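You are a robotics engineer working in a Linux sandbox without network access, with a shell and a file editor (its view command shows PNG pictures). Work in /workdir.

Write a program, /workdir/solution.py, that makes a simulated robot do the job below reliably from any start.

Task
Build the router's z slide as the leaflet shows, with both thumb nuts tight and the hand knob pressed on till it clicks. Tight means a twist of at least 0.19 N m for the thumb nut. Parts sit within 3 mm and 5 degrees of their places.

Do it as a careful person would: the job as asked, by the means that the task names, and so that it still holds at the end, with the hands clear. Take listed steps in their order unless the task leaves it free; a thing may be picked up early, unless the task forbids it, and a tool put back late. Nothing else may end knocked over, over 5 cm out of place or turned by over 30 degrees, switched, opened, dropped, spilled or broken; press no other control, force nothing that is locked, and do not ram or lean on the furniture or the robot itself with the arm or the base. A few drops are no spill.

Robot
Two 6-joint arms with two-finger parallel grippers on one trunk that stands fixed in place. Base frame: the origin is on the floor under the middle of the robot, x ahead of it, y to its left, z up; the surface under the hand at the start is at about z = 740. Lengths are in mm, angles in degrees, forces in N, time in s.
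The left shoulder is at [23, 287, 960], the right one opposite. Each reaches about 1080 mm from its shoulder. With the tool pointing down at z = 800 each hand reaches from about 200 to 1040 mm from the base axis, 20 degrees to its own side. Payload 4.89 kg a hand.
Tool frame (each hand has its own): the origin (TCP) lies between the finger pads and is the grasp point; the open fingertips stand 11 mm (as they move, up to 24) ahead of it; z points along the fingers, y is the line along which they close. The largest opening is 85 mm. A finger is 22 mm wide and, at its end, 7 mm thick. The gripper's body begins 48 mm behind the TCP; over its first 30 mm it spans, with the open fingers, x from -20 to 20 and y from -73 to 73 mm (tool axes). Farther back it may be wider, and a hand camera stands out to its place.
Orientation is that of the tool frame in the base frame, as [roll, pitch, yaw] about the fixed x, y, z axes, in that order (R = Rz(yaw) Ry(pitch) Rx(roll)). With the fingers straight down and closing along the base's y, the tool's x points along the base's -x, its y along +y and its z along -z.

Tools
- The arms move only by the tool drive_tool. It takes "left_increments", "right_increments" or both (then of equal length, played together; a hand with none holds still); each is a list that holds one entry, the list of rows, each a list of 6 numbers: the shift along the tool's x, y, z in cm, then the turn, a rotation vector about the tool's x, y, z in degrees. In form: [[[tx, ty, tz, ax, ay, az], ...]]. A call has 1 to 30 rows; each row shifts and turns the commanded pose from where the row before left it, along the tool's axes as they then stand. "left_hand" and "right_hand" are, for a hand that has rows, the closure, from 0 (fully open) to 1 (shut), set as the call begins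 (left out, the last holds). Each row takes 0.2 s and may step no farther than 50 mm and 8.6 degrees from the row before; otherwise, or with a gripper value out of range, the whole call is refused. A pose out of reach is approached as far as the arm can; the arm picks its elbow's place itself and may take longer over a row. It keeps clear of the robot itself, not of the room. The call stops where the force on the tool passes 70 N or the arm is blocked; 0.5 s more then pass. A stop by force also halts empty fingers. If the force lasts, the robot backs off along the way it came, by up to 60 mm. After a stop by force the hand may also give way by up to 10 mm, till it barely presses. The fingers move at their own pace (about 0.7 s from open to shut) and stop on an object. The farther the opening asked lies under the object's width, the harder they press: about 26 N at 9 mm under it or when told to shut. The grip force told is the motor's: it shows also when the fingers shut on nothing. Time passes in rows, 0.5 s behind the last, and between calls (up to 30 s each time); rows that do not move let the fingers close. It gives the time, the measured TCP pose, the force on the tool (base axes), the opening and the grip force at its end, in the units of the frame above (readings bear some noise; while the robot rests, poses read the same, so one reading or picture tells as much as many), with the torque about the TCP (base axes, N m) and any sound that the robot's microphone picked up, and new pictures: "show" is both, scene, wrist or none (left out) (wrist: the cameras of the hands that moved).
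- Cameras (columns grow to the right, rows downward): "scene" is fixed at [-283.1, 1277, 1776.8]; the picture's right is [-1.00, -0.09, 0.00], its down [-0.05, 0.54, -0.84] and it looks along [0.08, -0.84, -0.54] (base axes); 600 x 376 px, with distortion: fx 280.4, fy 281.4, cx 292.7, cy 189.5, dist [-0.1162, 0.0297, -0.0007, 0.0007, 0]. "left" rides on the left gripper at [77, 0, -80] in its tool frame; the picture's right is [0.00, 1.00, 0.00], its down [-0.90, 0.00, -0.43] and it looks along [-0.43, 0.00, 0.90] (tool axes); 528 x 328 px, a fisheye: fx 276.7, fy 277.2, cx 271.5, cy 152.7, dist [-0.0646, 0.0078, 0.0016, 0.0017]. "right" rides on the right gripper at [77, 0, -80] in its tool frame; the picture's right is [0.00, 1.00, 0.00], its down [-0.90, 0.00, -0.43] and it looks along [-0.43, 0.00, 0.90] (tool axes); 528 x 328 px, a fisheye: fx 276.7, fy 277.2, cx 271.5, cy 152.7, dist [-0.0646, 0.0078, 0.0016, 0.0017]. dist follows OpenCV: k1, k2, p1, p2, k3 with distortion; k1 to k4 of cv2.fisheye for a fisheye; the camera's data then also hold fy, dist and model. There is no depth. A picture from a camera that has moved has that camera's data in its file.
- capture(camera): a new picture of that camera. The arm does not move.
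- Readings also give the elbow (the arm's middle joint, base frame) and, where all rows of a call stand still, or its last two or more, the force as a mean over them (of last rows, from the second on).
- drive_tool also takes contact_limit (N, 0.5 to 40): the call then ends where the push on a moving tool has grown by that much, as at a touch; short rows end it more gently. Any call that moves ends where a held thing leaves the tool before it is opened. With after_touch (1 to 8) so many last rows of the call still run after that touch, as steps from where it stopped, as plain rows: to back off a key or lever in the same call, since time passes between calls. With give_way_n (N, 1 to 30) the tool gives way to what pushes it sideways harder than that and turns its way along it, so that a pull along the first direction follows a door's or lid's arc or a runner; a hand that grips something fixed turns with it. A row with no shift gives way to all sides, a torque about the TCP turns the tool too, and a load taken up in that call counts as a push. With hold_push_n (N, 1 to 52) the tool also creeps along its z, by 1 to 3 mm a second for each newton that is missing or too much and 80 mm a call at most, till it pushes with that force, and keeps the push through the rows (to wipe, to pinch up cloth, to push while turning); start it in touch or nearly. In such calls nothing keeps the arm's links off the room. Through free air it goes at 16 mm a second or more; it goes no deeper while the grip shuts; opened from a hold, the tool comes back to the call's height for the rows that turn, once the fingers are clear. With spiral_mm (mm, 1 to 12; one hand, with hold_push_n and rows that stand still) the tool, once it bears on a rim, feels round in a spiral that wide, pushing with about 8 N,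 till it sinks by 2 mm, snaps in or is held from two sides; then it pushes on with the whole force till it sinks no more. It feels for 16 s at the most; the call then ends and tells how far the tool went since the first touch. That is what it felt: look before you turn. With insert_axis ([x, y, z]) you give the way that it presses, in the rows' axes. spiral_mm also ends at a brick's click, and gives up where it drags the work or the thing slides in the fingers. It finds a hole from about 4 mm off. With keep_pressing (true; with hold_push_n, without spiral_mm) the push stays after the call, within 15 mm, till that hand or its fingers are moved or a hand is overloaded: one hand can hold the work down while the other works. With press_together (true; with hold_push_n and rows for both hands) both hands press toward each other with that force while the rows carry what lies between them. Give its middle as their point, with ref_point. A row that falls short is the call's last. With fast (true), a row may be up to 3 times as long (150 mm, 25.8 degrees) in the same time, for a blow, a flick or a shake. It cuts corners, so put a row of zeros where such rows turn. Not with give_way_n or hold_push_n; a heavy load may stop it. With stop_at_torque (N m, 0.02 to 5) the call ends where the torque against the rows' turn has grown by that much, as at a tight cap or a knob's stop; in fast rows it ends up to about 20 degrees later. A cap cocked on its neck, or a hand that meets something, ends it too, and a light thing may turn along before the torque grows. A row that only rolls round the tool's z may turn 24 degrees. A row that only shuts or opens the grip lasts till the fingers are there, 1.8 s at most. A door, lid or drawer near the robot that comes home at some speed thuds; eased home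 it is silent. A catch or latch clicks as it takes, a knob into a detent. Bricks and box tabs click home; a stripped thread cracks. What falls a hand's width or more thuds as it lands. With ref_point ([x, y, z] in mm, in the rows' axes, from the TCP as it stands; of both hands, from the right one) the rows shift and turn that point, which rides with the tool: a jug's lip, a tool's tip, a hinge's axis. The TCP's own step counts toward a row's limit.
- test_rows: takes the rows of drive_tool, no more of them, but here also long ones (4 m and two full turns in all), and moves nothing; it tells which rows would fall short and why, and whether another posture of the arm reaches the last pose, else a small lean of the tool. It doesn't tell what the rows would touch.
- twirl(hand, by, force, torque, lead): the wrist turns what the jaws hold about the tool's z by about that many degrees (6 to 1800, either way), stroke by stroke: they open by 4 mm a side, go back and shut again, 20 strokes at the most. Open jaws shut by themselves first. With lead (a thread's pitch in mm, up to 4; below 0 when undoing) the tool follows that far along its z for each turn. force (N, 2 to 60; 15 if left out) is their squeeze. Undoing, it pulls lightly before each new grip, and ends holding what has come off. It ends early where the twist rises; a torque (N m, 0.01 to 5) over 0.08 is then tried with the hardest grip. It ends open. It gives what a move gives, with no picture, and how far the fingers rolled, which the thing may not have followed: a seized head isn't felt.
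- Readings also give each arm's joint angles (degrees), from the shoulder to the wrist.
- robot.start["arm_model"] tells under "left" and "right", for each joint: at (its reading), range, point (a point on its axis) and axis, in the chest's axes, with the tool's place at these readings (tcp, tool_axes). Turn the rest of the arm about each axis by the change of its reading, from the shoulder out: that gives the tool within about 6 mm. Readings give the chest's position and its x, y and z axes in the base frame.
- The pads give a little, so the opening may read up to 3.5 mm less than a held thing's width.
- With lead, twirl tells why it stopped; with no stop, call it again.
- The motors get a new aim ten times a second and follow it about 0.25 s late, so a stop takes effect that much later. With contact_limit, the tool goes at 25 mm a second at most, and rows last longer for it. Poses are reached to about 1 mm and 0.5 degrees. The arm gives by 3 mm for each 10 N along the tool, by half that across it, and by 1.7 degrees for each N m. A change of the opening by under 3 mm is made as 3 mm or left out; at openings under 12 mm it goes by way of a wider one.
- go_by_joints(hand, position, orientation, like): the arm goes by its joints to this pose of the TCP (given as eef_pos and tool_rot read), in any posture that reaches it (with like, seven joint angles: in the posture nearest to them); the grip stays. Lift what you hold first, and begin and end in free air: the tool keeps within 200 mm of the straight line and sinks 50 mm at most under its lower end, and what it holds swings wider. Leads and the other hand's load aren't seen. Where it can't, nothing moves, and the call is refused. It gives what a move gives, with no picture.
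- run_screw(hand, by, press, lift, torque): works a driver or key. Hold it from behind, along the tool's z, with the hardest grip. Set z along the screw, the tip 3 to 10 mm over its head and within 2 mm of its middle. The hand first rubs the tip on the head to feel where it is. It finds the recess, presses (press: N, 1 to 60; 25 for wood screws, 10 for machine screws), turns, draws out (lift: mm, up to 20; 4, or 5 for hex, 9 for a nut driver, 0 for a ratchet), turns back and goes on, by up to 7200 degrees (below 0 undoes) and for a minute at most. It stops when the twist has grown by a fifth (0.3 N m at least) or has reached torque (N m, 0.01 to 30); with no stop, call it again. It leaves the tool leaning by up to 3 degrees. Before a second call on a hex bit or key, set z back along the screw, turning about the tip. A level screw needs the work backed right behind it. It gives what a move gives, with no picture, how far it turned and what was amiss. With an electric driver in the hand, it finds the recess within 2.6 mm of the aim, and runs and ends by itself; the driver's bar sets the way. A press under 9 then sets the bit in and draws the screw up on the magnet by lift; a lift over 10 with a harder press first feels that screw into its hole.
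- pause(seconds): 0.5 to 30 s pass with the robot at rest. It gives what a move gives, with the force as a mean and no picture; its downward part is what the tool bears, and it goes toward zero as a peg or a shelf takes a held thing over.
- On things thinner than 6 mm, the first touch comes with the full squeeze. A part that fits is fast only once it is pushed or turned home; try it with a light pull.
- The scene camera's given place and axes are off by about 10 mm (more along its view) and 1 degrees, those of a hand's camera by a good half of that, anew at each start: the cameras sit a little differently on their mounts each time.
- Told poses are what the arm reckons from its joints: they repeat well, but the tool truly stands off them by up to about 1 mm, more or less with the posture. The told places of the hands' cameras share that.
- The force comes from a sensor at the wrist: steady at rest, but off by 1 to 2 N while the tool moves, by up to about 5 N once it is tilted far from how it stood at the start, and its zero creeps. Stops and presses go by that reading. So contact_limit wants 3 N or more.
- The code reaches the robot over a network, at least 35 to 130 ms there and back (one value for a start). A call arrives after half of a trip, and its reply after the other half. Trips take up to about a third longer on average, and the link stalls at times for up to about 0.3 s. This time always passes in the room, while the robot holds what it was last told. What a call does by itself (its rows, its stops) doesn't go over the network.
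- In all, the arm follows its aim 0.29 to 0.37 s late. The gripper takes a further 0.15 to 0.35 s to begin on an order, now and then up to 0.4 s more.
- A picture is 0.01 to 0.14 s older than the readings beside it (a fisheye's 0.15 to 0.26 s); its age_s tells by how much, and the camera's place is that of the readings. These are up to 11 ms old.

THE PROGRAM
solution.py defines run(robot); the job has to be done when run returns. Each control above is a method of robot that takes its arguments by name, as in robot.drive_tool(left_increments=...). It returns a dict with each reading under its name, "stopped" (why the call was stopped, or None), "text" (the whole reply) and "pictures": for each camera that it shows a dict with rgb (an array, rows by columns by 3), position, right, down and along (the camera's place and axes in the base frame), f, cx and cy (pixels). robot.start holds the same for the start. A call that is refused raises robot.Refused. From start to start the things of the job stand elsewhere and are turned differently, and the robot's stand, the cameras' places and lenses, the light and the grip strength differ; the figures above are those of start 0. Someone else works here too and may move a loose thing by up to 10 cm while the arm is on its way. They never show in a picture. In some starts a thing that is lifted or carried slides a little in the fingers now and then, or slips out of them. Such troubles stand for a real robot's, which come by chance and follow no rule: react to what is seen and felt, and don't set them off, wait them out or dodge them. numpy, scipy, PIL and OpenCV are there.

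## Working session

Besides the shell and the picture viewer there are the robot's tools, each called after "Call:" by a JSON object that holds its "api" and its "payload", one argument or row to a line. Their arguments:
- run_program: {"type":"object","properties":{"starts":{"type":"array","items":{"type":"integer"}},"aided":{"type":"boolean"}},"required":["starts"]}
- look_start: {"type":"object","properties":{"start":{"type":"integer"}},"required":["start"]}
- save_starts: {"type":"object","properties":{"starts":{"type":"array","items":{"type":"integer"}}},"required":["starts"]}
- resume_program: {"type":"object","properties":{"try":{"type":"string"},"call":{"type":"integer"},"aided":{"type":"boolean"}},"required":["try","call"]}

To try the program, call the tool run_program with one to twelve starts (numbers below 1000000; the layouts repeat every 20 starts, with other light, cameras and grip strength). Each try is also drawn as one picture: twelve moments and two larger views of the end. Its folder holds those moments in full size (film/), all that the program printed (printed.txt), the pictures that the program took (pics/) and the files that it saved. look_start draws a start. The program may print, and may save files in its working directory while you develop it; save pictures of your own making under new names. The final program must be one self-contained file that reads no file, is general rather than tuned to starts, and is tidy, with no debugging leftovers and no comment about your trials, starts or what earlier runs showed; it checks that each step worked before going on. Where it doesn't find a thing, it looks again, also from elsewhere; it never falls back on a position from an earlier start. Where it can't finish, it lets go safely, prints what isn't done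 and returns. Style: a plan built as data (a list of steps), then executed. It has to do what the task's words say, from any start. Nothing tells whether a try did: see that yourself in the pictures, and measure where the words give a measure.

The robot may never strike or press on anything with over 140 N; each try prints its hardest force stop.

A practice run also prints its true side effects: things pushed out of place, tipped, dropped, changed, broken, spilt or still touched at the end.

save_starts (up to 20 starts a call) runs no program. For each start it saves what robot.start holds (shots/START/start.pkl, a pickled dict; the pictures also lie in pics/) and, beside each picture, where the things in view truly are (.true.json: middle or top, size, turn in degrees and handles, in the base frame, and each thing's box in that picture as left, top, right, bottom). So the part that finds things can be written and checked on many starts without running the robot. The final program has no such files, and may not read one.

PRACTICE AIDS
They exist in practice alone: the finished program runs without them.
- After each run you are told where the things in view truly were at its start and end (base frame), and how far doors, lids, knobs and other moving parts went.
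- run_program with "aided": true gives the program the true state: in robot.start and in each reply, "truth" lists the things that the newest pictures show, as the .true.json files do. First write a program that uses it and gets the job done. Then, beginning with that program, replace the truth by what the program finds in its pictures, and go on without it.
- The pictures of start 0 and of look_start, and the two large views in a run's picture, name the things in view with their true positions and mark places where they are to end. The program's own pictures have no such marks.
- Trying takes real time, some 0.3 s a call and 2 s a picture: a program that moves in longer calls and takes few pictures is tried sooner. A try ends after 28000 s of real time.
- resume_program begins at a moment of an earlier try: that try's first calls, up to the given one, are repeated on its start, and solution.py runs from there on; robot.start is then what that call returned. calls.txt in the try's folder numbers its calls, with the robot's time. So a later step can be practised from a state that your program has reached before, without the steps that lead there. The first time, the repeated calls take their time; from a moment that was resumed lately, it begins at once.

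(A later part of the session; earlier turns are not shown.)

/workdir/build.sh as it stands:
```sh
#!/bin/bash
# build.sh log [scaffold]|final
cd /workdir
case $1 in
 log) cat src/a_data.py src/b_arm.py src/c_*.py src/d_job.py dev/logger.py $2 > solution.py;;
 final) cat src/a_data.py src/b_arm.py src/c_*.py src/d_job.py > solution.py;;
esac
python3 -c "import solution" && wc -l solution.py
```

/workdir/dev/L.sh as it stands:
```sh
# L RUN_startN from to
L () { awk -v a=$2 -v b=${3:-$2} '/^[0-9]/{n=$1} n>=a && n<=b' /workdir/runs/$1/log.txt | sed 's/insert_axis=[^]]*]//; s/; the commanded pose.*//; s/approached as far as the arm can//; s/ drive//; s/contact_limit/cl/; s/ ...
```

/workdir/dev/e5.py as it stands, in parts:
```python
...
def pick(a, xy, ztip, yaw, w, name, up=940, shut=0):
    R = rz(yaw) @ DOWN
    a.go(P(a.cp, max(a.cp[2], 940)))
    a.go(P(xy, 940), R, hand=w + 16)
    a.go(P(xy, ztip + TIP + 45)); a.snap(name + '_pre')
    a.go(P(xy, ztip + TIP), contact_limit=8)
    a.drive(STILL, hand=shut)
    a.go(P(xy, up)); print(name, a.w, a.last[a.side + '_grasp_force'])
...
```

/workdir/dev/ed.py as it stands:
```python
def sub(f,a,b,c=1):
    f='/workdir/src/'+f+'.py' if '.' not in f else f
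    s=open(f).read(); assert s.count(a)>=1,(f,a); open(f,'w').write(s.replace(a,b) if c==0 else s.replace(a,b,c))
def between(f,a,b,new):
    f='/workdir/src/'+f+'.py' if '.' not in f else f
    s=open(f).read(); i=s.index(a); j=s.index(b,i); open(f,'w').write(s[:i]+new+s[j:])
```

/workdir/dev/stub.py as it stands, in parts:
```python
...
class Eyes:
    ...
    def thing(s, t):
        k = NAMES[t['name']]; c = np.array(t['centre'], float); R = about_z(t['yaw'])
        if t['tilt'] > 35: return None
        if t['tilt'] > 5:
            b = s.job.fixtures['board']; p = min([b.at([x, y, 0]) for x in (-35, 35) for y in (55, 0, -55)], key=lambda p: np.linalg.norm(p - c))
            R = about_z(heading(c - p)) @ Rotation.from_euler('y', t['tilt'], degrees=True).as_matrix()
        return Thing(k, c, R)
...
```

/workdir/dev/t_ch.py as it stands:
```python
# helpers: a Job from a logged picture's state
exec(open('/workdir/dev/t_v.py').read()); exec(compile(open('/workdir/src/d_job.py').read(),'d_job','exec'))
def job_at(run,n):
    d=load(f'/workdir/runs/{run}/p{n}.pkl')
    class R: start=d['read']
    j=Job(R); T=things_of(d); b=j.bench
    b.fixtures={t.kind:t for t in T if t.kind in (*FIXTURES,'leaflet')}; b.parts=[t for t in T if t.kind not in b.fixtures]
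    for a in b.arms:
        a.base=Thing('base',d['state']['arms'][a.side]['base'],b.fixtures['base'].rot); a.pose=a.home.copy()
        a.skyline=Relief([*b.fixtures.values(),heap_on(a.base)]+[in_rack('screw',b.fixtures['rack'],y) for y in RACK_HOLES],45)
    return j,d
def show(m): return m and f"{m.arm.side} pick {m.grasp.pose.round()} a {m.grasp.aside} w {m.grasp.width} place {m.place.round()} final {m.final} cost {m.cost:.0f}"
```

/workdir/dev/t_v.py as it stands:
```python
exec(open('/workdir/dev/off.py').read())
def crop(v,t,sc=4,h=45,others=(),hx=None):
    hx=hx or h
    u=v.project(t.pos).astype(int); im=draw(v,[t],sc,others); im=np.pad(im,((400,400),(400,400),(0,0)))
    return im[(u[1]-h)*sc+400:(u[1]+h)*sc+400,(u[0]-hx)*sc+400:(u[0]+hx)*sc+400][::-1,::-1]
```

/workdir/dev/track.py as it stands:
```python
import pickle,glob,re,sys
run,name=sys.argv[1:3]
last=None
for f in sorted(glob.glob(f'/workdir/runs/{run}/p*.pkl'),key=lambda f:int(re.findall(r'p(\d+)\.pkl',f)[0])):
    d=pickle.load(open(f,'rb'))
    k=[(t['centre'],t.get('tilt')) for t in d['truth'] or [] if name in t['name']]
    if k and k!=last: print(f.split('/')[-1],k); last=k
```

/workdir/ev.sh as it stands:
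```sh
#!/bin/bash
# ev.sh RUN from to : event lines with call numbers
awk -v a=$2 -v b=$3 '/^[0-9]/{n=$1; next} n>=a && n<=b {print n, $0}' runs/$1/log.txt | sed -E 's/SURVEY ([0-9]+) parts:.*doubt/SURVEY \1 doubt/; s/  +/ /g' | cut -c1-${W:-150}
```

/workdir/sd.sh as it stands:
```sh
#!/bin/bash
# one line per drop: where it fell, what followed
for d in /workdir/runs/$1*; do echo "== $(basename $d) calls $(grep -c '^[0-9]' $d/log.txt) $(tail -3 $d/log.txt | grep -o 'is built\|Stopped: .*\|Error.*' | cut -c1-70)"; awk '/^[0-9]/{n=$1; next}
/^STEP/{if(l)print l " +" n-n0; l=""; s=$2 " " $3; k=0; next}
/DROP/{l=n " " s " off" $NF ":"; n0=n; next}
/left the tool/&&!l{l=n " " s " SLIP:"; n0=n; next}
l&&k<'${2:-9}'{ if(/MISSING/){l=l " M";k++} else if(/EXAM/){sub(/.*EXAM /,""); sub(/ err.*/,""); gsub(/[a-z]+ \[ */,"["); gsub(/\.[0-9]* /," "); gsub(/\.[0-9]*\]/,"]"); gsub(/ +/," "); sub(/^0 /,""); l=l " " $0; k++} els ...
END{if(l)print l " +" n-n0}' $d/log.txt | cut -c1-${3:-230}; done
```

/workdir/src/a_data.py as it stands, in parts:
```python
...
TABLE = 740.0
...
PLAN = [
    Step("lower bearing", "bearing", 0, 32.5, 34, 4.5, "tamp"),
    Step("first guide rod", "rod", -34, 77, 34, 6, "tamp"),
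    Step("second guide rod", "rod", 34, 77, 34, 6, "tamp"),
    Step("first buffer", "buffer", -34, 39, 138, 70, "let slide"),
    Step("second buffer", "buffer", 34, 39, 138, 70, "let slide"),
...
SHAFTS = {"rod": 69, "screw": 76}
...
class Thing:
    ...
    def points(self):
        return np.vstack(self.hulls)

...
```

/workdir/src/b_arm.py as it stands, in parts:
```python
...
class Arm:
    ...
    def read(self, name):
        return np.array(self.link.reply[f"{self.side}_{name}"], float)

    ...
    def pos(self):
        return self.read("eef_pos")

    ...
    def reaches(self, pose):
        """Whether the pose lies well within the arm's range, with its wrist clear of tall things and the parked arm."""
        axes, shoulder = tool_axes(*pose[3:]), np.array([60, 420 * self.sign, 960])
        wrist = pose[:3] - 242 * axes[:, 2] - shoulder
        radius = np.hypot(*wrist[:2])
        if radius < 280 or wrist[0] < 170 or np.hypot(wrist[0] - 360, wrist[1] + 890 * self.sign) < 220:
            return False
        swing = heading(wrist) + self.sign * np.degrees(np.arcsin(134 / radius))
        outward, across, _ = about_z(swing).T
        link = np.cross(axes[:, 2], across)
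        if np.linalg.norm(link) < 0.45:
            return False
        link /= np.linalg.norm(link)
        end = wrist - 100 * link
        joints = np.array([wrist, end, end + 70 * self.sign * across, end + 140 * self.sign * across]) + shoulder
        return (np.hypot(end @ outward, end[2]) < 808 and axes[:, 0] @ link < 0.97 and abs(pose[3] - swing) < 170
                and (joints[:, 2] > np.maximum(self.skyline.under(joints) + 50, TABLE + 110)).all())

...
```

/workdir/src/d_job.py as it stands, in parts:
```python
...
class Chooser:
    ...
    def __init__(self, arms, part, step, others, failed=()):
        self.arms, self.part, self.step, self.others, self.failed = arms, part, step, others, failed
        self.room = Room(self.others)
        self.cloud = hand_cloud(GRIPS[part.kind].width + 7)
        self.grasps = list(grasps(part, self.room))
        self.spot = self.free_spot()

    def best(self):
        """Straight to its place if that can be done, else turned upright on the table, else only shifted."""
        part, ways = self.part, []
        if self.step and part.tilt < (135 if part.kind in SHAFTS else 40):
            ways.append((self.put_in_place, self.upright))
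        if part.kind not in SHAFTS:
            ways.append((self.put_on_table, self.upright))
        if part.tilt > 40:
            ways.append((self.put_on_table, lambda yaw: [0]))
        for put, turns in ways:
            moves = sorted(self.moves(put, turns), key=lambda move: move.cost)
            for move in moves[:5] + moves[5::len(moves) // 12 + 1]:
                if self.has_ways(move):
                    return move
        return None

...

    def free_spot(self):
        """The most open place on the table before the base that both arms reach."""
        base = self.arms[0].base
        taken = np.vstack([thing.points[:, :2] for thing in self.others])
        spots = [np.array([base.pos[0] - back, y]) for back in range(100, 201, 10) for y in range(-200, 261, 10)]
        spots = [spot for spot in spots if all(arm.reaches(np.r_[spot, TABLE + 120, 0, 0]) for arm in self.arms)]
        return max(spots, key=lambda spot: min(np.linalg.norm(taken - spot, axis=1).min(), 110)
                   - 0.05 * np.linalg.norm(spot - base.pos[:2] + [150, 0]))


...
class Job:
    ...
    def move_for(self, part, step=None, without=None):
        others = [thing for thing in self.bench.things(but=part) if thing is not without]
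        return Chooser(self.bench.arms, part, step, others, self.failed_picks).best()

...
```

```bash
cd /workdir; PYTHONPATH=dev python3 - <<'E'
from ed import *
sub('b_arm',"np.hypot(wrist[0] - 360, wrist[1] + 890 * self.sign) < 220","np.hypot(max(wrist[0] - 360, 0), wrist[1] + 890 * self.sign) < 240")
sub('d_job','''        self.spot = self.free_spot()
''','''        self.spot = None
''')
sub('d_job','''        part, ways = self.part, []
        if self.step and part.tilt < (135 if part.kind in SHAFTS else 40):
            ways.append((self.put_in_place, self.upright))
        if part.kind not in SHAFTS:
            ways.append((self.put_on_table, self.upright))
        if part.tilt > 40:
            ways.append((self.put_on_table, lambda yaw: [0]))
        for put, turns in ways:
''','''        part, ways = self.part, []
        if self.step and part.tilt < (135 if part.kind in SHAFTS else 40):
            ways.append((self.put_in_place, self.upright, self.others))
        if part.kind not in SHAFTS:
            ways.append((self.put_on_table, self.upright, self.others))
        if part.tilt > 40:
            ways.append((self.put_on_table, lambda yaw: [0], [*self.others, part]))
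        for put, turns, shunned in ways:
            self.spot = self.free_spot(shunned)
''')
sub('d_job','''    def free_spot(self):
        """The most open place on the table before the base that both arms reach."""
        base = self.arms[0].base
        taken = np.vstack([thing.points[:, :2] for thing in self.others])
''','''    def free_spot(self, shunned):
        """The most open place on the table before the base that both arms reach, away from where picks have failed."""
        base = self.arms[0].base
        taken = np.vstack([thing.points[:, :2] for thing in shunned] + [pick[:2] for pick in self.failed])
''')
sub('d_job','''if all(arm.reaches(np.r_[spot, TABLE + 120, 0, 0]) for arm in self.arms)]''','''if all(arm.reaches(np.r_[spot, TABLE + 120, 0, 0]) and
                                               arm.reaches(np.r_[spot - [25, 0], TABLE + 30, 0, 36]) for arm in self.arms)]''')
E
cd dev; cat > /tmp/t3.py <<'E'
exec(open('/workdir/dev/t_ch.py').read())
j,d=job_at('032_start81',463)
a=j.bench.arms
for x in range(380,760,20):
    print(x,''.join('#' if all(k.reaches(np.r_[x,y,860,0,0]) and k.reaches(np.r_[x-25,y,770,0,36]) for k in a) else '+' if all(k.reaches(np.r_[x,y,860,0,0]) for k in a) else '.' for y in range(-300,301,10)))
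p=[q for q in j.bench.loose_parts if q.kind=='bush'][0]; print(show(j.move_for(p,PLAN[7])))
E
OMP_NUM_THREADS=1 python3 /tmp/t3.py
```

```text
380 .......+++++++++++++++++++++++++++++++++++++++++++++++.......
400 .......++++#######################################++++.......
420 .......++###########################################++.......
440 .......###############################################.......
460 .......###############################################.......
480 .......###############################################.......
500 ......+###############################################+......
520 .....++###############################################++.....
540 ....+++###############################################+++....
560 ...++++###############################################++++...
580 .++++++###############################################++++++.
600 +++++++###############################################+++++++
620 .++++++###############################################++++++.
640 ...++++++############################################+++++...
660 .....+++++++++++++++######################++++++++++++++.....
680 .......++++++++++++++++++###########++++++++++++++++++.......
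700 ........+++++++++++++++++++++++++++++++++++++++++++++........
720 ...........+++++++++++++++++++++++++++++++++++++++...........
740 .............+++++++++++++++++++++++++++++++++++.............
left pick [384. 240. 768.   0.  24.] a 0 w 22.0 place [447. 238. 780.  30. -59.] final False cost 19
```

```bash
cd /workdir; PYTHONPATH=dev python3 - <<'E'
from ed import *
between('d_job','''        spots = [np.array([base.pos[0] - back''','''# ---------------------------------------------------------------- doing the job''','''
        def worth(spot):
            poses = np.r_[spot, TABLE + 120, 0, 0], np.r_[spot - [25, 0], TABLE + 30, 0, 36]
            openness = min(np.linalg.norm(taken - spot, axis=1).min(), 110)
            return (sum(arm.reaches(pose) for arm, pose in product(self.arms, poses)),
                    openness - 0.05 * np.linalg.norm(spot - base.pos[:2] + [150, 0]))

        return max((np.array([base.pos[0] - back, y]) for back in range(100, 201, 10) for y in range(-200, 261, 10)), key=worth)


''')
E
sed -n '/def free_spot/,/^class Job/p' src/d_job.py; cd dev; OMP_NUM_THREADS=1 python3 /tmp/t3.py | tail -1; cd ..; cat kin.sh; (time ./kin.sh) 2>&1 | tail -30
```

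```text
    def free_spot(self, shunned):
        """The most open place on the table before the base that both arms reach, away from where picks have failed."""
        base = self.arms[0].base
        taken = np.vstack([thing.points[:, :2] for thing in shunned] + [pick[:2] for pick in self.failed])

        def worth(spot):
            poses = np.r_[spot, TABLE + 120, 0, 0], np.r_[spot - [25, 0], TABLE + 30, 0, 36]
            openness = min(np.linalg.norm(taken - spot, axis=1).min(), 110)
            return (sum(arm.reaches(pose) for arm, pose in product(self.arms, poses)),
                    openness - 0.05 * np.linalg.norm(spot - base.pos[:2] + [150, 0]))

        return max((np.array([base.pos[0] - back, y]) for back in range(100, 201, 10) for y in range(-200, 261, 10)), key=worth)


# ---------------------------------------------------------------- doing the job

class Job:
left pick [384. 240. 768.   0.  24.] a 0 w 22.0 place [447. 238. 780.  30. -59.] final False cost 19
#!/bin/bash
export OMP_NUM_THREADS=1; cd /workdir
python3 ${1:-dev/kin.py} 0 1 2 3 4 5 6 7 8 9 > /tmp/a 2>&1 & python3 ${1:-dev/kin.py} 10 11 12 13 14 15 16 17 18 19 > /tmp/b 2>&1; wait; cat /tmp/a /tmp/b | tr -s ' ' | sed 's/\. / /g; s/\.]/]/g' | cut -c1-260
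 File "src", line 1663, in choose
 File "src", line 1329, in <genexpr>
 File "src", line 1333, in check_on
 File "src", line 1360, in examine
 File "src", line 1113, in sided
 File "src", line 744, in fit_edges
 File "src", line 715, in visible_edges
AttributeError: 'V' object has no attribute 'index'

== 19 [745 50] 312 calls 42 s
Traceback (most recent call last):
 File "/workdir/dev/kin.py", line 117, in <module>
 try: j.run()
 ~~~~~^^
 File "src", line 1949, in run
 File "src", line 1889, in do
 File "src", line 1780, in bring
 File "src", line 1663, in choose
 File "src", line 1329, in <genexpr>
 File "src", line 1333, in check_on
 File "src", line 1360, in examine
 File "src", line 1113, in sided
 File "src", line 744, in fit_edges
 File "src", line 715, in visible_edges
AttributeError: 'V' object has no attribute 'index'


real	7m24.987s
user	14m10.707s
sys	0m25.886s
```

```bash
cd /workdir; grep -n "settle" dev/kin.py | head; sed -n 100,125p dev/kin.py
```

```text
54:def settle(guess,views,others,thorough=False):
    try: _go(s,arm,goal,*a)
    except Mishap:
        f=sys._getframe(1); say('  NOWAY',arm.side,arm.pose,goal,f.f_code.co_name,f.f_back.f_code.co_name,f.f_back.f_back.f_code.co_name); raise
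Bench.go=go
_sd=Job.set_down
def sd(s,arm,place):
    _sd(s,arm,place); t=s.bench.parts[-1]; t.pos[2]+=TABLE-t.points[:,2].min()
Job.set_down=sd
def make(n):
    r=Fake(n); j=r.job=Job(r); j.bench.fixtures,j.bench.parts=layout(n)
    for a in j.bench.arms: a.base=j.bench.fixtures['base']
    j.eyes.get_bearings=lambda p:[j.eyes.look_round(a,TOUR+CALIBRATION) for a in j.bench.arms]
    return j
print_=print; print=say
if __name__=='__main__':
    for n in map(int,sys.argv[1:]):
        OUT.clear(); t=time.time(); j=make(n)
        try: j.run()
        except Exception: say(traceback.format_exc())
        print_('==',n,j.bench.fixtures['base'].pos[:2],j.robot.n,'calls',round(time.time()-t),'s'); print_(''.join(o.replace('array','')+'\n' for o in list(dict.fromkeys(OUT))[:5] if 'is built' not in o and 'no way' not in o),end='')
```

```bash
cd /workdir; sed -i 's/^def settle(guess,views,others,thorough=False):/def sided(bridge,*a): return bridge\n&/' dev/kin.py; (time ./kin.sh) 2>&1 | tail -45
```

```text
Still running in the background as job /tmp/bash_jobs.1000/6b94194352a1 (pid 9158).
```

```bash
cat /tmp/bash_jobs.1000/6b94194352a1/stdout | head -60
```

```text
== 0 [795 0] 491 calls 69 s
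== 1 [595 0] 507 calls 66 s
 SHIFT nut right [ 565 -109 768 -90 0] [ 435 -130 768 0 0] 0 False 14
== 2 [695 0] 490 calls 57 s
== 3 [795 50] 507 calls 68 s
 MOVE nut right [ 794 -280 768 -75 0] [605 160 768 0 0] 0 False 9
== 4 [645 150] 496 calls 60 s
== 5 [745 0] 490 calls 59 s
== 6 [595 100] 496 calls 70 s
== 7 [695 100] 496 calls 65 s
== 8 [745 0] 509 calls 66 s
 SHIFT nut left [816 12 768 0 0] [545 -90 768 0 0] 0 False 8
== 9 [745 100] 519 calls 65 s
 MOVE nut right [ 712 -225 768 82 0] [585 200 768 0 0] 0 False 9
== 10 [845 100] 527 calls 62 s
 SHIFT nut right [924 1 771 22 16] [639 230 770 0 16] 0 False 13
 MOVE bearing left [ 856 -105 776 0 16] [ 845 100 797 -135 16] 7 True 24
 MOVE buffer right [ 947 -169 768 0 16] [845 63 802 82 16] 4 True 25
 MOVE knob right [ 819 -243 771 8 16] [843 94 924 68 16] 0 True 10
== 11 [745 50] 497 calls 64 s
== 12 [595 0] 487 calls 63 s
== 13 [745 0] 505 calls 67 s
 SHIFT nut right [670 -40 768 0 0] [545 -40 768 0 0] 0 False 8
== 14 [695 100] 501 calls 65 s
== 15 [745 100] 537 calls 65 s
 SHIFT nut left [816 164 771 0 -24] [ 555 -200 770 0 -24] 0 False 15
 SHIFT nut right [751 -16 771 90 16] [ 623 -170 770 0 16] 4 False 18
== 16 [695 0] 481 calls 64 s
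== 17 [695 50] 488 calls 74 s
== 18 [795 0] 501 calls 55 s
 MOVE spacer right [1003 -296 769 0 16] [792 -6 911 68 16] 0 True 17
== 19 [745 50] 493 calls 65 s

real	10m45.173s
user	20m39.838s
sys	0m38.729s
```

```bash
cd /workdir; ./build.sh log
```

```text
2052 solution.py
```

Call:
{"api": "run_program", "payload": {
  "starts": [86,87,88,89,90,91,92,93],
  "aided": true
}}

```text
start 86: the program ran to its end; ended at 1644 s after 573 calls; force stops 0; side effects: none; picture: runs/033_start86/film.png
truly, at the start (base frame, mm): ball bearing middle [593.0, -106.0, 752.0], turned -85.0 degrees; guide rod middle [645.0, 370.0, 809.0], turned -90.0 degrees; rubber buffer middle [481.0, 185.0, 745.0], turned 121.0 degrees; flanged bush middle [485.0, -190.0, 757.0], turned -150.0 degrees; ball bearing middle [640.0, -60.0, 760.0], turned -90.0 degrees; guide rod middle [645.0, 260.0, 809.0], turned -90.0 degrees; rubber buffer middle [705.0, 191.0, 745.0], turned -148.0 degrees; flanged bush middle [442.0, -13.0, 757.0], turned -132.0 degrees; carriage middle [691.0, 85.0, 754.0], turned -139.0 degrees; lead screw middle [645.0, 315.0, 816.0], turned -90.0 degrees; top bridge middle [556.0, 447.0, 747.0], turned 166.0 degrees; spacer middle [697.0, -46.0, 745.0], turned 37.0 degrees; thumb nut middle [481.0, -242.0, 748.0], turned -167.0 degrees; thumb nut middle [621.0, -236.0, 748.0], turned -32.0 degrees; hand knob middle [442.0, 50.0, 750.0], turned -79.0 degrees; slide leaflet middle [858.0, 195.0, 873.0], turned -92.0 degrees
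truly, at the end (base frame, mm): ball bearing middle [596.0, 100.0, 878.0], turned -38.0 degrees; guide rod middle [595.0, 134.0, 817.0], turned -157.0 degrees; rubber buffer middle [595.0, 66.0, 779.0], turned 49.0 degrees; flanged bush middle [595.0, 134.0, 803.0], turned 120.0 degrees; guide rod middle [595.0, 66.0, 817.0], turned -166.0 degrees; flanged bush middle [595.0, 66.0, 803.0], turned -58.0 degrees; carriage middle [595.0, 100.0, 798.0], turned -90.0 degrees; lead screw middle [595.0, 100.0, 837.0], turned -89.0 degrees; top bridge middle [596.0, 100.0, 873.0], turned 90.0 degrees; spacer middle [596.0, 100.0, 887.0], turned 106.0 degrees; thumb nut middle [595.0, 162.0, 887.0], turned -132.0 degrees; thumb nut middle [595.0, 38.0, 887.0], turned -50.0 degrees; hand knob middle [595.0, 100.0, 902.0], turned -146.0 degrees; motor terminal middle [570.0, -649.0, 761.0], turned -90.0 degrees; flat box lid flap middle [570.0, 670.0, 741.0], turned to 0.0 degrees (shut 90.0, open 0.0); motor terminal middle [570.0, -695.0, 761.0], turned -90.0 degrees
truly, parts that move: flat box lid flap turns from 90 (shut) to 0 (open) degrees: 0 at the start, 0 to 0 on the way, 0 at the end; flat box right lid wing turns from 90 (shut) to 0 (open) degrees: 0 at the start, 0 to 0 on the way, 0 at the end; flat box left lid wing turns from 90 (shut) to 0 (open) degrees: 0 at the start, 0 to 0 on the way, 0 at the end; flat box lid turns from 90 (shut) to 0 (open) degrees: 0 at the start, 0 to 0 on the way, 0 at the end; flat box back wall turns from 90 (shut) to 0 (open) degrees: -0 at the start, -0 to -0 on the way, -0 at the end

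start 87: the program ran to its end; ended at 1636 s after 577 calls; force stops 0; side effects: none; picture: runs/033_start87/film.png
truly, at the start (base frame, mm): ball bearing middle [732.0, -100.0, 752.0], turned -79.0 degrees; guide rod middle [745.0, 370.0, 809.0], turned -90.0 degrees; rubber buffer middle [476.0, -37.0, 745.0], turned -12.0 degrees; flanged bush middle [823.0, 16.0, 757.0], turned 179.0 degrees; ball bearing middle [688.0, -111.0, 755.0], turned -83.0 degrees; guide rod middle [745.0, 260.0, 809.0], turned -90.0 degrees; rubber buffer middle [594.0, -241.0, 745.0], turned 141.0 degrees; flanged bush middle [760.0, 43.0, 757.0], turned -35.0 degrees; carriage middle [843.0, 376.0, 754.0], turned -37.0 degrees; lead screw middle [745.0, 315.0, 816.0], turned -90.0 degrees; top bridge middle [560.0, 30.0, 747.0], turned 107.0 degrees; spacer middle [781.0, -16.0, 745.0], turned 168.0 degrees; thumb nut middle [645.0, 224.0, 748.0], turned -173.0 degrees; thumb nut middle [524.0, -175.0, 748.0], turned 19.0 degrees; hand knob middle [519.0, -95.0, 750.0], turned -128.0 degrees
truly, at the end (base frame, mm): guide rod middle [695.0, 134.0, 817.0], turned -157.0 degrees; rubber buffer middle [695.0, 66.0, 779.0], turned 75.0 degrees; flanged bush middle [695.0, 134.0, 803.0], turned 104.0 degrees; ball bearing middle [695.0, 100.0, 878.0], turned -44.0 degrees; guide rod middle [695.0, 66.0, 817.0], turned -171.0 degrees; flanged bush middle [695.0, 66.0, 803.0], turned 102.0 degrees; carriage middle [695.0, 100.0, 798.0], turned -90.0 degrees; lead screw middle [695.0, 100.0, 837.0], turned -91.0 degrees; top bridge middle [696.0, 100.0, 873.0], turned 90.0 degrees; spacer middle [695.0, 100.0, 887.0], turned -156.0 degrees; thumb nut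 middle [695.0, 38.0, 887.0], turned 154.0 degrees; thumb nut middle [695.0, 162.0, 887.0], turned 53.0 degrees; hand knob middle [695.0, 100.0, 902.0], turned -60.0 degrees; motor terminal middle [670.0, -649.0, 761.0], turned -90.0 degrees; motor terminal middle [670.0, -695.0, 761.0], turned -90.0 degrees; flat box lid flap middle [670.0, 670.0, 741.0], turned to 0.0 degrees (shut 90.0, open 0.0)
truly, parts that move: flat box lid flap turns from 90 (shut) to 0 (open) degrees: 0 at the start, 0 to 0 on the way, 0 at the end; flat box right lid wing turns from 90 (shut) to 0 (open) degrees: 0 at the start, 0 to 0 on the way, 0 at the end; flat box left lid wing turns from 90 (shut) to 0 (open) degrees: 0 at the start, 0 to 0 on the way, 0 at the end

start 88: the program ran to its end; ended at 1754 s after 592 calls; force stops 0; side effects: none; picture: runs/033_start88/film.png
truly, at the start (base frame, mm): ball bearing middle [741.0, -196.0, 752.0], turned -86.0 degrees; guide rod middle [795.0, 270.0, 809.0], turned -90.0 degrees; rubber buffer middle [562.0, -242.0, 745.0], turned 68.0 degrees; flanged bush middle [605.0, -241.0, 757.0], turned 103.0 degrees; ball bearing middle [790.0, -160.0, 760.0], turned -90.0 degrees; guide rod middle [795.0, 160.0, 809.0], turned -90.0 degrees; rubber buffer middle [623.0, -175.0, 745.0], turned 159.0 degrees; flanged bush middle [891.0, -143.0, 757.0], turned -93.0 degrees; carriage middle [623.0, 89.0, 754.0], turned 0.0 degrees; lead screw middle [795.0, 215.0, 816.0], turned -90.0 degrees; top bridge middle [658.0, 222.0, 747.0], turned 156.0 degrees; spacer middle [632.0, -136.0, 745.0], turned 34.0 degrees; thumb nut middle [816.0, 11.0, 748.0], turned 158.0 degrees; thumb nut middle [545.0, 22.0, 748.0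], turned 87.0 degrees; hand knob middle [653.0, -43.0, 750.0], turned -7.0 degrees
truly, at the end (base frame, mm): ball bearing middle [745.0, 0.0, 878.0], turned -89.0 degrees; flanged bush middle [745.0, 34.0, 803.0], turned 14.0 degrees; flanged bush middle [745.0, -34.0, 803.0], turned -17.0 degrees; carriage middle [745.0, 0.0, 798.0], turned 90.0 degrees; lead screw middle [745.0, 0.0, 837.0], turned -90.0 degrees; top bridge middle [745.0, 0.0, 873.0], turned 90.0 degrees; spacer middle [745.0, 0.0, 887.0], turned 101.0 degrees; thumb nut middle [745.0, 62.0, 887.0], turned -167.0 degrees; thumb nut middle [745.0, -62.0, 887.0], turned -16.0 degrees; hand knob middle [745.0, 0.0, 902.0], turned 60.0 degrees; flat box right lid wing middle [618.0, 664.0, 741.0], turned to 0.0 degrees (shut 90.0, open 0.0); flat box lid flap middle [720.0, 570.0, 741.0], turned to 0.0 degrees (shut 90.0, open 0.0)
truly, parts that move: flat box right lid wing turns from 90 (shut) to 0 (open) degrees: 0 at the start, 0 to 0 on the way, 0 at the end; flat box lid flap turns from 90 (shut) to 0 (open) degrees: 0 at the start, 0 to 0 on the way, 0 at the end; flat box right back ear turns from 90 (shut) to 0 (open) degrees: 0 at the start, 0 to 0 on the way, 0 at the end; flat box lid turns from 90 (shut) to 0 (open) degrees: 0 at the start, 0 to 0 on the way, 0 at the end

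start 89: the program ran to its end; ended at 1901 s after 651 calls; force stops 0; side effects: none; picture: runs/033_start89/film.png
truly, at the start (base frame, mm): ball bearing middle [732.0, -76.0, 756.0], turned -86.0 degrees; guide rod middle [795.0, 370.0, 809.0], turned -90.0 degrees; rubber buffer middle [688.0, -163.0, 745.0], turned -130.0 degrees; flanged bush middle [885.0, -220.0, 757.0], turned 54.0 degrees; ball bearing middle [790.0, -60.0, 760.0], turned -90.0 degrees; guide rod middle [795.0, 260.0, 809.0], turned -90.0 degrees; flanged bush middle [614.0, -14.0, 757.0], turned 24.0 degrees; carriage middle [639.0, 461.0, 754.0], turned -170.0 degrees; lead screw middle [795.0, 315.0, 816.0], turned -90.0 degrees; top bridge middle [620.0, 96.0, 747.0], turned -120.0 degrees; spacer middle [569.0, -91.0, 745.0], turned 60.0 degrees; thumb nut middle [808.0, -14.0, 748.0], turned -49.0 degrees; thumb nut middle [712.0, -225.0, 748.0], turned -16.0 degrees; hand knob middle [523.0, 83.0, 750.0], turned 89.0 degrees
truly, at the end (base frame, mm): ball bearing middle [746.0, 100.0, 878.0], turned -82.0 degrees; guide rod middle [745.0, 134.0, 817.0], turned -157.0 degrees; flanged bush middle [745.0, 134.0, 803.0], turned 127.0 degrees; guide rod middle [745.0, 66.0, 817.0], turned -165.0 degrees; rubber buffer middle [745.0, 65.0, 779.0], turned -30.0 degrees; flanged bush middle [745.0, 66.0, 803.0], turned 99.0 degrees; carriage middle [745.0, 99.0, 798.0], turned -90.0 degrees; lead screw middle [745.0, 100.0, 837.0], turned -90.0 degrees; top bridge middle [746.0, 100.0, 873.0], turned -90.0 degrees; spacer middle [745.0, 100.0, 887.0], turned 129.0 degrees; thumb nut middle [745.0, 38.0, 887.0], turned -81.0 degrees; thumb nut middle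 [745.0, 162.0, 887.0], turned -114.0 degrees; hand knob middle [745.0, 100.0, 902.0], turned 21.0 degrees; motor terminal middle [720.0, -649.0, 761.0], turned -90.0 degrees
truly, parts that move: flat box lid flap turns from 90 (shut) to 0 (open) degrees: 0 at the start, 0 to 0 on the way, 0 at the end; flat box right lid wing turns from 90 (shut) to 0 (open) degrees: 0 at the start, 0 to 0 on the way, 0 at the end; flat box lid turns from 90 (shut) to 0 (open) degrees: 0 at the start, 0 to 0 on the way, 0 at the end

start 90: the program ran to its end; ended at 2352 s after 883 calls; force stops 0; side effects: none; picture: runs/033_start90/film.png
truly, at the start (base frame, mm): ball bearing middle [856.0, -105.0, 752.0], turned -101.0 degrees; guide rod middle [895.0, 370.0, 809.0], turned -90.0 degrees; rubber buffer middle [713.0, -226.0, 745.0], turned -61.0 degrees; flanged bush middle [756.0, -167.0, 757.0], turned 114.0 degrees; ball bearing middle [890.0, -60.0, 760.0], turned -90.0 degrees; guide rod middle [895.0, 260.0, 809.0], turned -90.0 degrees; rubber buffer middle [950.0, -169.0, 745.0], turned -91.0 degrees; flanged bush middle [754.0, -37.0, 757.0], turned -132.0 degrees; carriage middle [737.0, 158.0, 754.0], turned 81.0 degrees; lead screw middle [895.0, 315.0, 816.0], turned -90.0 degrees; top bridge middle [702.0, 338.0, 747.0], turned -57.0 degrees; spacer middle [669.0, -121.0, 745.0], turned -155.0 degrees; thumb nut middle [930.0, 3.0, 748.0], turned -5.0 degrees; thumb nut middle [644.0, 57.0, 748.0], turned -131.0 degrees; hand knob middle [825.0, -242.0, 750.0], turned -98.0 degrees
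truly, at the end (base frame, mm): ball bearing middle [845.0, 100.0, 878.0], turned -33.0 degrees; guide rod middle [845.0, 66.0, 817.0], turned -166.0 degrees; flanged bush middle [845.0, 134.0, 803.0], turned 22.0 degrees; guide rod middle [845.0, 134.0, 817.0], turned 4.0 degrees; rubber buffer middle [845.0, 66.0, 779.0], turned -2.0 degrees; flanged bush middle [845.0, 66.0, 803.0], turned 152.0 degrees; carriage middle [845.0, 100.0, 798.0], turned 90.0 degrees; lead screw middle [845.0, 100.0, 837.0], turned -91.0 degrees; top bridge middle [846.0, 100.0, 873.0], turned -90.0 degrees; spacer middle [845.0, 100.0, 887.0], turned -86.0 degrees; thumb nut middle [845.0, 162.0, 887.0], turned -126.0 degrees; thumb nut middle [845.0, 38.0, 887.0], turned 128.0 degrees; hand knob middle [845.0, 100.0, 902.0], turned -44.0 degrees
truly, parts that move: flat box lid flap turns from 90 (shut) to 0 (open) degrees: 0 at the start, 0 to 0 on the way, 0 at the end; flat box right lid wing turns from 90 (shut) to 0 (open) degrees: 0 at the start, 0 to 0 on the way, 0 at the end; flat box lid turns from 90 (shut) to 0 (open) degrees: 0 at the start, 0 to 0 on the way, 0 at the end; flat box left lid wing turns from 90 (shut) to 0 (open) degrees: 0 at the start, 0 to 0 on the way, 0 at the end

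start 91: the program ran to its end; ended at 1610 s after 568 calls; force stops 0; side effects: none; picture: runs/033_start91/film.png
truly, at the start (base frame, mm): ball bearing middle [740.0, -127.0, 752.0], turned -90.0 degrees; guide rod middle [795.0, 320.0, 809.0], turned -90.0 degrees; rubber buffer middle [836.0, -10.0, 745.0], turned 58.0 degrees; flanged bush middle [642.0, -175.0, 757.0], turned -119.0 degrees; ball bearing middle [788.0, -126.0, 756.0], turned -93.0 degrees; guide rod middle [795.0, 210.0, 809.0], turned -90.0 degrees; rubber buffer middle [617.0, -32.0, 745.0], turned 96.0 degrees; flanged bush middle [679.0, -36.0, 757.0], turned 65.0 degrees; carriage middle [644.0, 67.0, 754.0], turned -51.0 degrees; lead screw middle [795.0, 265.0, 816.0], turned -90.0 degrees; top bridge middle [638.0, 242.0, 747.0], turned -42.0 degrees; spacer middle [534.0, -67.0, 745.0], turned -50.0 degrees; thumb nut middle [672.0, -279.0, 748.0], turned -106.0 degrees; thumb nut middle [607.0, -107.0, 748.0], turned 51.0 degrees; hand knob middle [935.0, -257.0, 750.0], turned -12.0 degrees
truly, at the end (base frame, mm): guide rod middle [745.0, 84.0, 817.0], turned -157.0 degrees; flanged bush middle [745.0, 84.0, 803.0], turned -43.0 degrees; ball bearing middle [746.0, 50.0, 878.0], turned -91.0 degrees; guide rod middle [745.0, 16.0, 817.0], turned -22.0 degrees; flanged bush middle [745.0, 16.0, 803.0], turned 125.0 degrees; carriage middle [745.0, 50.0, 798.0], turned -90.0 degrees; lead screw middle [745.0, 50.0, 837.0], turned -89.0 degrees; top bridge middle [746.0, 50.0, 873.0], turned -90.0 degrees; spacer middle [746.0, 50.0, 887.0], turned 26.0 degrees; thumb nut middle [745.0, 112.0, 887.0], turned -70.0 degrees; thumb nut middle [745.0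, -12.0, 887.0], turned 82.0 degrees; hand knob middle [745.0, 50.0, 902.0], turned 54.0 degrees; flat box right lid wing middle [618.0, 714.0, 741.0], turned to 0.0 degrees (shut 90.0, open 0.0); flat box lid flap middle [720.0, 620.0, 741.0], turned to 0.0 degrees (shut 90.0, open 0.0)
truly, parts that move: flat box right lid wing turns from 90 (shut) to 0 (open) degrees: 0 at the start, 0 to 0 on the way, 0 at the end; flat box lid flap turns from 90 (shut) to 0 (open) degrees: 0 at the start, 0 to 0 on the way, 0 at the end

start 92: the program ran to its end; ended at 1802 s after 643 calls; force stops 0; side effects: none; picture: runs/033_start92/film.png
truly, at the start (base frame, mm): ball bearing middle [582.0, -198.0, 752.0], turned -86.0 degrees; guide rod middle [645.0, 270.0, 809.0], turned -90.0 degrees; rubber buffer middle [763.0, -78.0, 745.0], turned -88.0 degrees; flanged bush middle [678.0, 64.0, 757.0], turned 40.0 degrees; ball bearing middle [630.0, -196.0, 752.0], turned -81.0 degrees; guide rod middle [645.0, 160.0, 809.0], turned -90.0 degrees; rubber buffer middle [494.0, -142.0, 745.0], turned -121.0 degrees; flanged bush middle [821.0, -295.0, 757.0], turned -161.0 degrees; carriage middle [425.0, 304.0, 754.0], turned 72.0 degrees; lead screw middle [645.0, 215.0, 816.0], turned -90.0 degrees; top bridge middle [573.0, 380.0, 747.0], turned 41.0 degrees; spacer middle [468.0, 12.0, 745.0], turned 116.0 degrees; thumb nut middle [391.0, 68.0, 748.0], turned 133.0 degrees; thumb nut middle [387.0, -242.0, 748.0], turned 52.0 degrees; hand knob middle [514.0, 109.0, 750.0], turned -120.0 degrees
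truly, at the end (base frame, mm): guide rod middle [595.0, 34.0, 817.0], turned -158.0 degrees; flanged bush middle [595.0, 34.0, 803.0], turned -152.0 degrees; ball bearing middle [595.0, 0.0, 878.0], turned -85.0 degrees; guide rod middle [595.0, -34.0, 817.0], turned -23.0 degrees; rubber buffer middle [595.0, -34.0, 779.0], turned 146.0 degrees; flanged bush middle [595.0, -34.0, 803.0], turned -87.0 degrees; carriage middle [595.0, 0.0, 798.0], turned 90.0 degrees; lead screw middle [595.0, 0.0, 837.0], turned -91.0 degrees; top bridge middle [594.0, 0.0, 873.0], turned 90.0 degrees; spacer middle [595.0, 0.0, 887.0], turned 47.0 degrees; thumb nut middle [595.0, -62.0, 887.0], turned 31.0 degrees; thumb nut middle [595.0, 62.0, 887.0], turned 73.0 degrees; hand knob middle [595.0, 0.0, 902.0], turned 172.0 degrees; flat box lid flap middle [570.0, 570.0, 741.0], turned to 0.0 degrees (shut 90.0, open 0.0); flat box right lid wing middle [468.0, 664.0, 741.0], turned to 0.0 degrees (shut 90.0, open 0.0); flat box lid middle [570.0, 667.0, 741.0], turned to 0.0 degrees (shut 90.0, open 0.0)
truly, parts that move: flat box lid flap turns from 90 (shut) to 0 (open) degrees: 0 at the start, 0 to 0 on the way, 0 at the end; flat box right lid wing turns from 90 (shut) to 0 (open) degrees: 0 at the start, 0 to 0 on the way, 0 at the end; flat box lid turns from 90 (shut) to 0 (open) degrees: 0 at the start, 0 to 0 on the way, 0 at the end; flat box right back ear turns from 90 (shut) to 0 (open) degrees: 0 at the start, 0 to 0 on the way, 0 at the end; flat box left lid wing turns from 90 (shut) to 0 (open) degrees: 0 at the start, 0 to 0 on the way, 0 at the end; flat box back wall turns from 90 (shut) to 0 (open) degrees: -0 at the start, -0 to -0 on the way, -0 at the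 end

start 93: the program ran to its end; ended at 1903 s after 692 calls; force stops 0; side effects: none; picture: runs/033_start93/film.png
truly, at the start (base frame, mm): ball bearing middle [764.0, -207.0, 752.0], turned -76.0 degrees; guide rod middle [795.0, 270.0, 809.0], turned -90.0 degrees; rubber buffer middle [602.0, 73.0, 745.0], turned -154.0 degrees; flanged bush middle [872.0, -256.0, 757.0], turned -12.0 degrees; ball bearing middle [790.0, -160.0, 760.0], turned -90.0 degrees; guide rod middle [795.0, 160.0, 809.0], turned -90.0 degrees; rubber buffer middle [653.0, -97.0, 745.0], turned -72.0 degrees; flanged bush middle [642.0, -216.0, 757.0], turned -21.0 degrees; carriage middle [910.0, 273.0, 754.0], turned 145.0 degrees; lead screw middle [795.0, 215.0, 816.0], turned -90.0 degrees; top bridge middle [646.0, 225.0, 747.0], turned 79.0 degrees; spacer middle [846.0, -212.0, 745.0], turned -160.0 degrees; thumb nut middle [670.0, -40.0, 748.0], turned 121.0 degrees; thumb nut middle [878.0, 34.0, 748.0], turned 136.0 degrees; hand knob middle [667.0, -268.0, 750.0], turned 86.0 degrees
truly, at the end (base frame, mm): ball bearing middle [745.0, 0.0, 878.0], turned -49.0 degrees; guide rod middle [745.0, 34.0, 817.0], turned -95.0 degrees; flanged bush middle [745.0, 34.0, 803.0], turned 74.0 degrees; guide rod middle [745.0, -34.0, 817.0], turned 146.0 degrees; flanged bush middle [745.0, -34.0, 803.0], turned 63.0 degrees; carriage middle [745.0, 0.0, 798.0], turned 90.0 degrees; lead screw middle [745.0, 0.0, 837.0], turned -90.0 degrees; top bridge middle [745.0, -1.0, 873.0], turned 90.0 degrees; spacer middle [745.0, 0.0, 887.0], turned -92.0 degrees; thumb nut middle [745.0, 62.0, 887.0], turned 163.0 degrees; thumb nut middle [745.0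, -62.0, 887.0], turned 59.0 degrees; hand knob middle [745.0, 0.0, 902.0], turned 153.0 degrees; flat box lid flap middle [720.0, 570.0, 741.0], turned to 0.0 degrees (shut 90.0, open 0.0)
truly, parts that move: flat box right lid wing turns from 90 (shut) to 0 (open) degrees: 0 at the start, 0 to 0 on the way, 0 at the end; flat box lid flap turns from 90 (shut) to 0 (open) degrees: 0 at the start, 0 to 0 on the way, 0 at the end; flat box left lid wing turns from 90 (shut) to 0 (open) degrees: 0 at the start, 0 to 0 on the way, 0 at the end; flat box lid turns from 90 (shut) to 0 (open) degrees: 0 at the start, 0 to 0 on the way, 0 at the end; flat box right back ear turns from 90 (shut) to 0 (open) degrees: 0 at the start, 0 to 0 on the way, 0 at the end
```

```bash
cd /workdir; ./sd.sh 033 | cut -c1-230; for s in 86 87 88 89 90 91 92 93; do echo "-- $s"; ./ev.sh 033_start$s 0 9999 | grep -v " ok \| STEP\|WORK True\|is built" | cut -c1-130 | head -14; done
```

```text
== 033_start86 calls 573 is built
== 033_start87 calls 577 is built
== 033_start88 calls 592 is built
== 033_start89 calls 651 is built
== 033_start90 calls 883 is built
124 first guide SLIP: M M [894 368 809 ] T0/0 seat0.2 +81
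300 second buffer SLIP: [814 47 757 ] T0/0 <the jaws do not hold the buffer> [806 79 757 ] T0/180 seat-0.3 +115
501 second bush SLIP: [766 -132 757] T0/0 seat0.3 +69
777 spacer  SLIP: [777 -21 745 ] T0/180 seat-0.6 +63
== 033_start91 calls 568 is built
== 033_start92 calls 643 is built
262 first bush SLIP: [820 -294 757] T0/0 seat0.6 +65
== 033_start93 calls 692 is built
116 first guide SLIP: [847 -71 746] T90/90 <stopped in row 7 (right hand): the held thing> [836 -58 746] T90/90 seat0.6 +125
-- 86
101 HELD [1. 0.9 1.6] m 0.57 rod [597.5 65.6 858.5] T1/0 err [ 1.5 -1.4 -1.5]
304 HELD [ 1.4 1. -0. ] m 0.59 bush [598.5 133.4 909.3] T0/0 err [ 1.5 -2.6 0.3]
-- 87
136 HELD [-1.6 -0.4 0.4] m 0.64 rod [696.3 131.1 859.3] T1/0 err [ 0.3 -1.9 -0.7]
172 HELD [-0.1 0. -2. ] m 0.43 buffer [693.6 65.8 898.6] T5/1 err [-0.4 -1.2 1.6]
-- 88
43 MOVE left pick [ 821 12 769 -165 8] a 0 w 26.0 place [543 30 769 0 8] cost 13
51 MOVE left pick [817 12 768 0 0] a 0 w 26.0 place [546 -90 768 0 0] cost 8
258 HELD [ 1.2 -0.7 0.8] m 0.56 carriage [747.2 -1.8 905.1] T0/0 err [ 1.2 0.2 -0.9]
299 PRESS bush 2.2
520 PRESS nut 1.8
-- 89
481 EXAM 0.04 nut [ 711.8 -224.5 747.5] T0/0 err [-83.2 37.5 -0.5]
490 EXAM 0.00 nut [729.6 -75.2 761. ] T90/0 err [ -15.4 -113.2 -126. ]
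498 EXAM 0.00 nut [794.1 -63.3 761. ] T90/0 err [ 49.1 -101.3 -126. ]
527 MOVE right pick [ 795 -262 768 0 0] a 0 w 26.0 place [586 200 768 0 0] cost 8
-- 90
44 MOVE right pick [924 1 770 15 16] a 0 w 26.0 place [677 100 770 0 16] cost 13
52 MOVE right pick [924 1 770 22 16] a 0 w 26.0 place [637 230 770 0 16] cost 13
91 HELD [-1.6 -0.1 0.2] m 0.45 bearing [841.5 96.9 791.6] T1/3 err [-1.5 -1.1 -0.4]
124 first guide rod: stopped in row 9 (left hand): the held thing left the tool
134 SEAT 0.15 dz 16.8 None
151 MISSING 1
170 MISSING 1
193 HELD [-1.7 -1. 0.9] m 0.58 rod [842.7 62.7 858.8] T0/0 err [-1.3 -1.3 -1.2]
300 second buffer: stopped in row 28 (left hand): the held thing left the tool
312 SEAT 0.00 dz None None
351 second buffer: the jaws do not hold the buffer
363 SEAT 0.00 dz None None
466 HELD [-1.3 -1.1 0.4] m 0.50 bush [842.3 63.4 908.6] T0/0 err [-1.7 -1.6 -0.4]
501 second bush: stopped in row 6 (left hand): the held thing left the tool
-- 91
103 HELD [ 1.9 -0.5 -0.4] m 0.50 rod [746.6 14.3 860.1] T1/0 err [ 0.6 -0.7 0.1]
556 HELD [1.8 0. 3.4] m 0.51 knob [742.9 47.9 926. ] T2/0 err [-1.1 -2.1 0. ]
-- 92
134 HELD [1.4 0.8 0.3] m 0.58 rod [596.1 36.3 859.3] T1/0 err [0.1 0.3 0.3]
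173 HELD [ 2.4 0.1 -0.3] m 0.44 buffer [596.4 -31.1 897.3] T0/3 err [ 0.4 0.9 -0.7]
262 first bush: stopped in row 4 (left hand): the held thing left the tool
273 SEAT 0.00 dz None None
344 MOVE left pick [ 696 104 768 -113 24] a 0 w 22.0 place [419 -98 780 -30 -59] cost 22
-- 93
43 MOVE right pick [667 -41 769 0 8] a 0 w 26.0 place [583 0 769 0 8] cost 10
52 MOVE right pick [671 -41 768 0 0] a 0 w 26.0 place [546 -40 768 0 0] cost 8
116 first guide rod: stopped in row 16 (left hand): the held thing left the tool
127 SEAT 0.17 dz 16.1 None
166 first guide rod: stopped in row 7 (right hand): the held thing left the tool
176 SEAT 0.16 dz 3.9 None
222 HELD [ 1.3 -0.4 2.1] m 0.60 rod [747.9 -35.8 860.1] T2/0 err [ 1.9 -0.8 2.1]
262 HELD [0.8 0.7 2. ] m 0.65 rod [746.4 33.9 856.9] T0/1 err [ 1.4 -1.1 -2.1]
299 HELD [ 0.6 -0. -2. ] m 0.34 buffer [745.2 -35.6 898.3] T3/1 err [ 0.2 -0.6 1.3]
426 HELD [ 1.4 -0.3 -0.9] m 0.51 bush [744.4 31.2 909.9] T1/1 err [ 0.4 -1.8 0.9]
459 HELD [-1.2 -0.4 1.1] m 0.71 screw [747.8 -1.3 903.7] T0/0 err [ 1.8 -0.3 -0.3]
```

```bash
cd /workdir; source dev/L.sh; L 033_start90 338 352 | grep -v PIC; python3 dev/track.py 033_start90 buffer | tail -12
```

```text
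  ok EXAM 0.63 buffer [814.5  47.9 757. ] T0/0 err [ 0.5 -0.1  0. ]
  ok MOVE left pick [804  48 780   0  16] a -4 w 20.0 place [837 124 802  52  16] cost 42
339 r d=[-2,0,-64] t=773.0 p=[800,57,930] r=[180,2,145] f=[-0,-0,0] w=85.0 g=0.0 
340 r d=[184,-597,-33] t=779.4 p=[428,-457,958] r=[179,-0,178] f=[-0,-1,0] w=85.0 g=0.1 
341 r d=[9,-12,-60] t=780.7 p=[419,-469,1019] r=[179,0,179] f=[-0,-1,-0] w=85.0 g=0.0 
342 l hand=0.62 d=[-379,-422,141] t=787.0 p=[803,47,929] r=[-179,15,-179] f=[0,0,-1] w=32.4 g=0.0 
343 l d=[30,0,107] t=789.9 p=[804,47,817] r=[-179,16,-179] f=[1,0,-0] w=32.4 g=0.0 [buffer [814,48,757] -179/0] 
  ok CONF q 0.67 shift [-2.1 -1.4 -0. ] buffer [812.4  46.6 757. ] T0/0 err [-1.6 -1.4  0. ]
345 l d=[4,-1,7] t=791.1 p=[802,46,809] r=[-179,16,-179] f=[1,0,-0] w=32.4 g=0.0 [buffer [814,48,757] -179/0] 
346 l cl=7 d=[8,0,28] t=793.6 p=[802,46,780] r=[-179,16,179] f=[1,0,-0] w=32.4 g=0.0 [buffer [814,48,757] -179/0] 
347 l hand=0.81 d=[0,0,0] t=795.9 p=[802,46,781] r=[-179,16,179] f=[0,0,0] w=17.6 g=5.7 [buffer [814,47,757] -177/3] row 1 (left hand): the held thing left the tool
348 l hand=0.81 d=[0,0,0] t=796.7 p=[802,46,782] r=[-179,16,179] f=[1,0,1] w=17.3 g=6.4 [buffer [814,47,758] -176/5] 
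349 l d=[-37,-0,-132] t=799.8 p=[801,46,918] r=[-179,16,179] f=[1,0,-2] w=17.3 g=0.0 
350 l d=[-60,55,9] t=802.8 p=[836,124,926] r=[-179,16,-127] f=[1,-0,-0] w=17.3 g=0.0 
351 l d=[1,-0,6] t=803.9 p=[837,123,920] r=[-179,16,-127] f=[1,0,-0] w=17.3 g=0.1 
second buffer: the jaws do not hold the buffer
352 l hand=0.68 d=[0,0,0] t=805.2 p=[837,123,920] r=[-179,16,-127] f=[1,0,-0] w=27.4 g=0.2 
p644.pkl [([845.0, 66.0, 779.0], 0)]
p680.pkl [([845.0, 134.0, 779.0], 180)]
p689.pkl [([845.0, 66.0, 779.0], 0)]
p718.pkl [([845.0, 134.0, 779.0], 180), ([845.0, 66.0, 779.0], 0)]
p721.pkl [([845.0, 66.0, 779.0], 0)]
p724.pkl [([845.0, 134.0, 779.0], 180)]
p766.pkl [([845.0, 66.0, 779.0], 0)]
p772.pkl [([845.0, 134.0, 779.0], 180), ([845.0, 66.0, 779.0], 0)]
p782.pkl [([845.0, 66.0, 779.0], 0)]
p819.pkl [([845.0, 134.0, 779.0], 180)]
p847.pkl [([845.0, 66.0, 779.0], 0)]
p853.pkl [([845.0, 134.0, 779.0], 180), ([845.0, 66.0, 779.0], 0)]
```

```bash
cd /workdir; (cat dev/s_drop2.py; echo "_SEED, _P, _FAR, _KINDS = 2, 0.7, 110, ('screw','bridge','bearing','nut','spacer','knob')") > /tmp/s.py; ./build.sh log /tmp/s.py
```

```text
2074 solution.py
```

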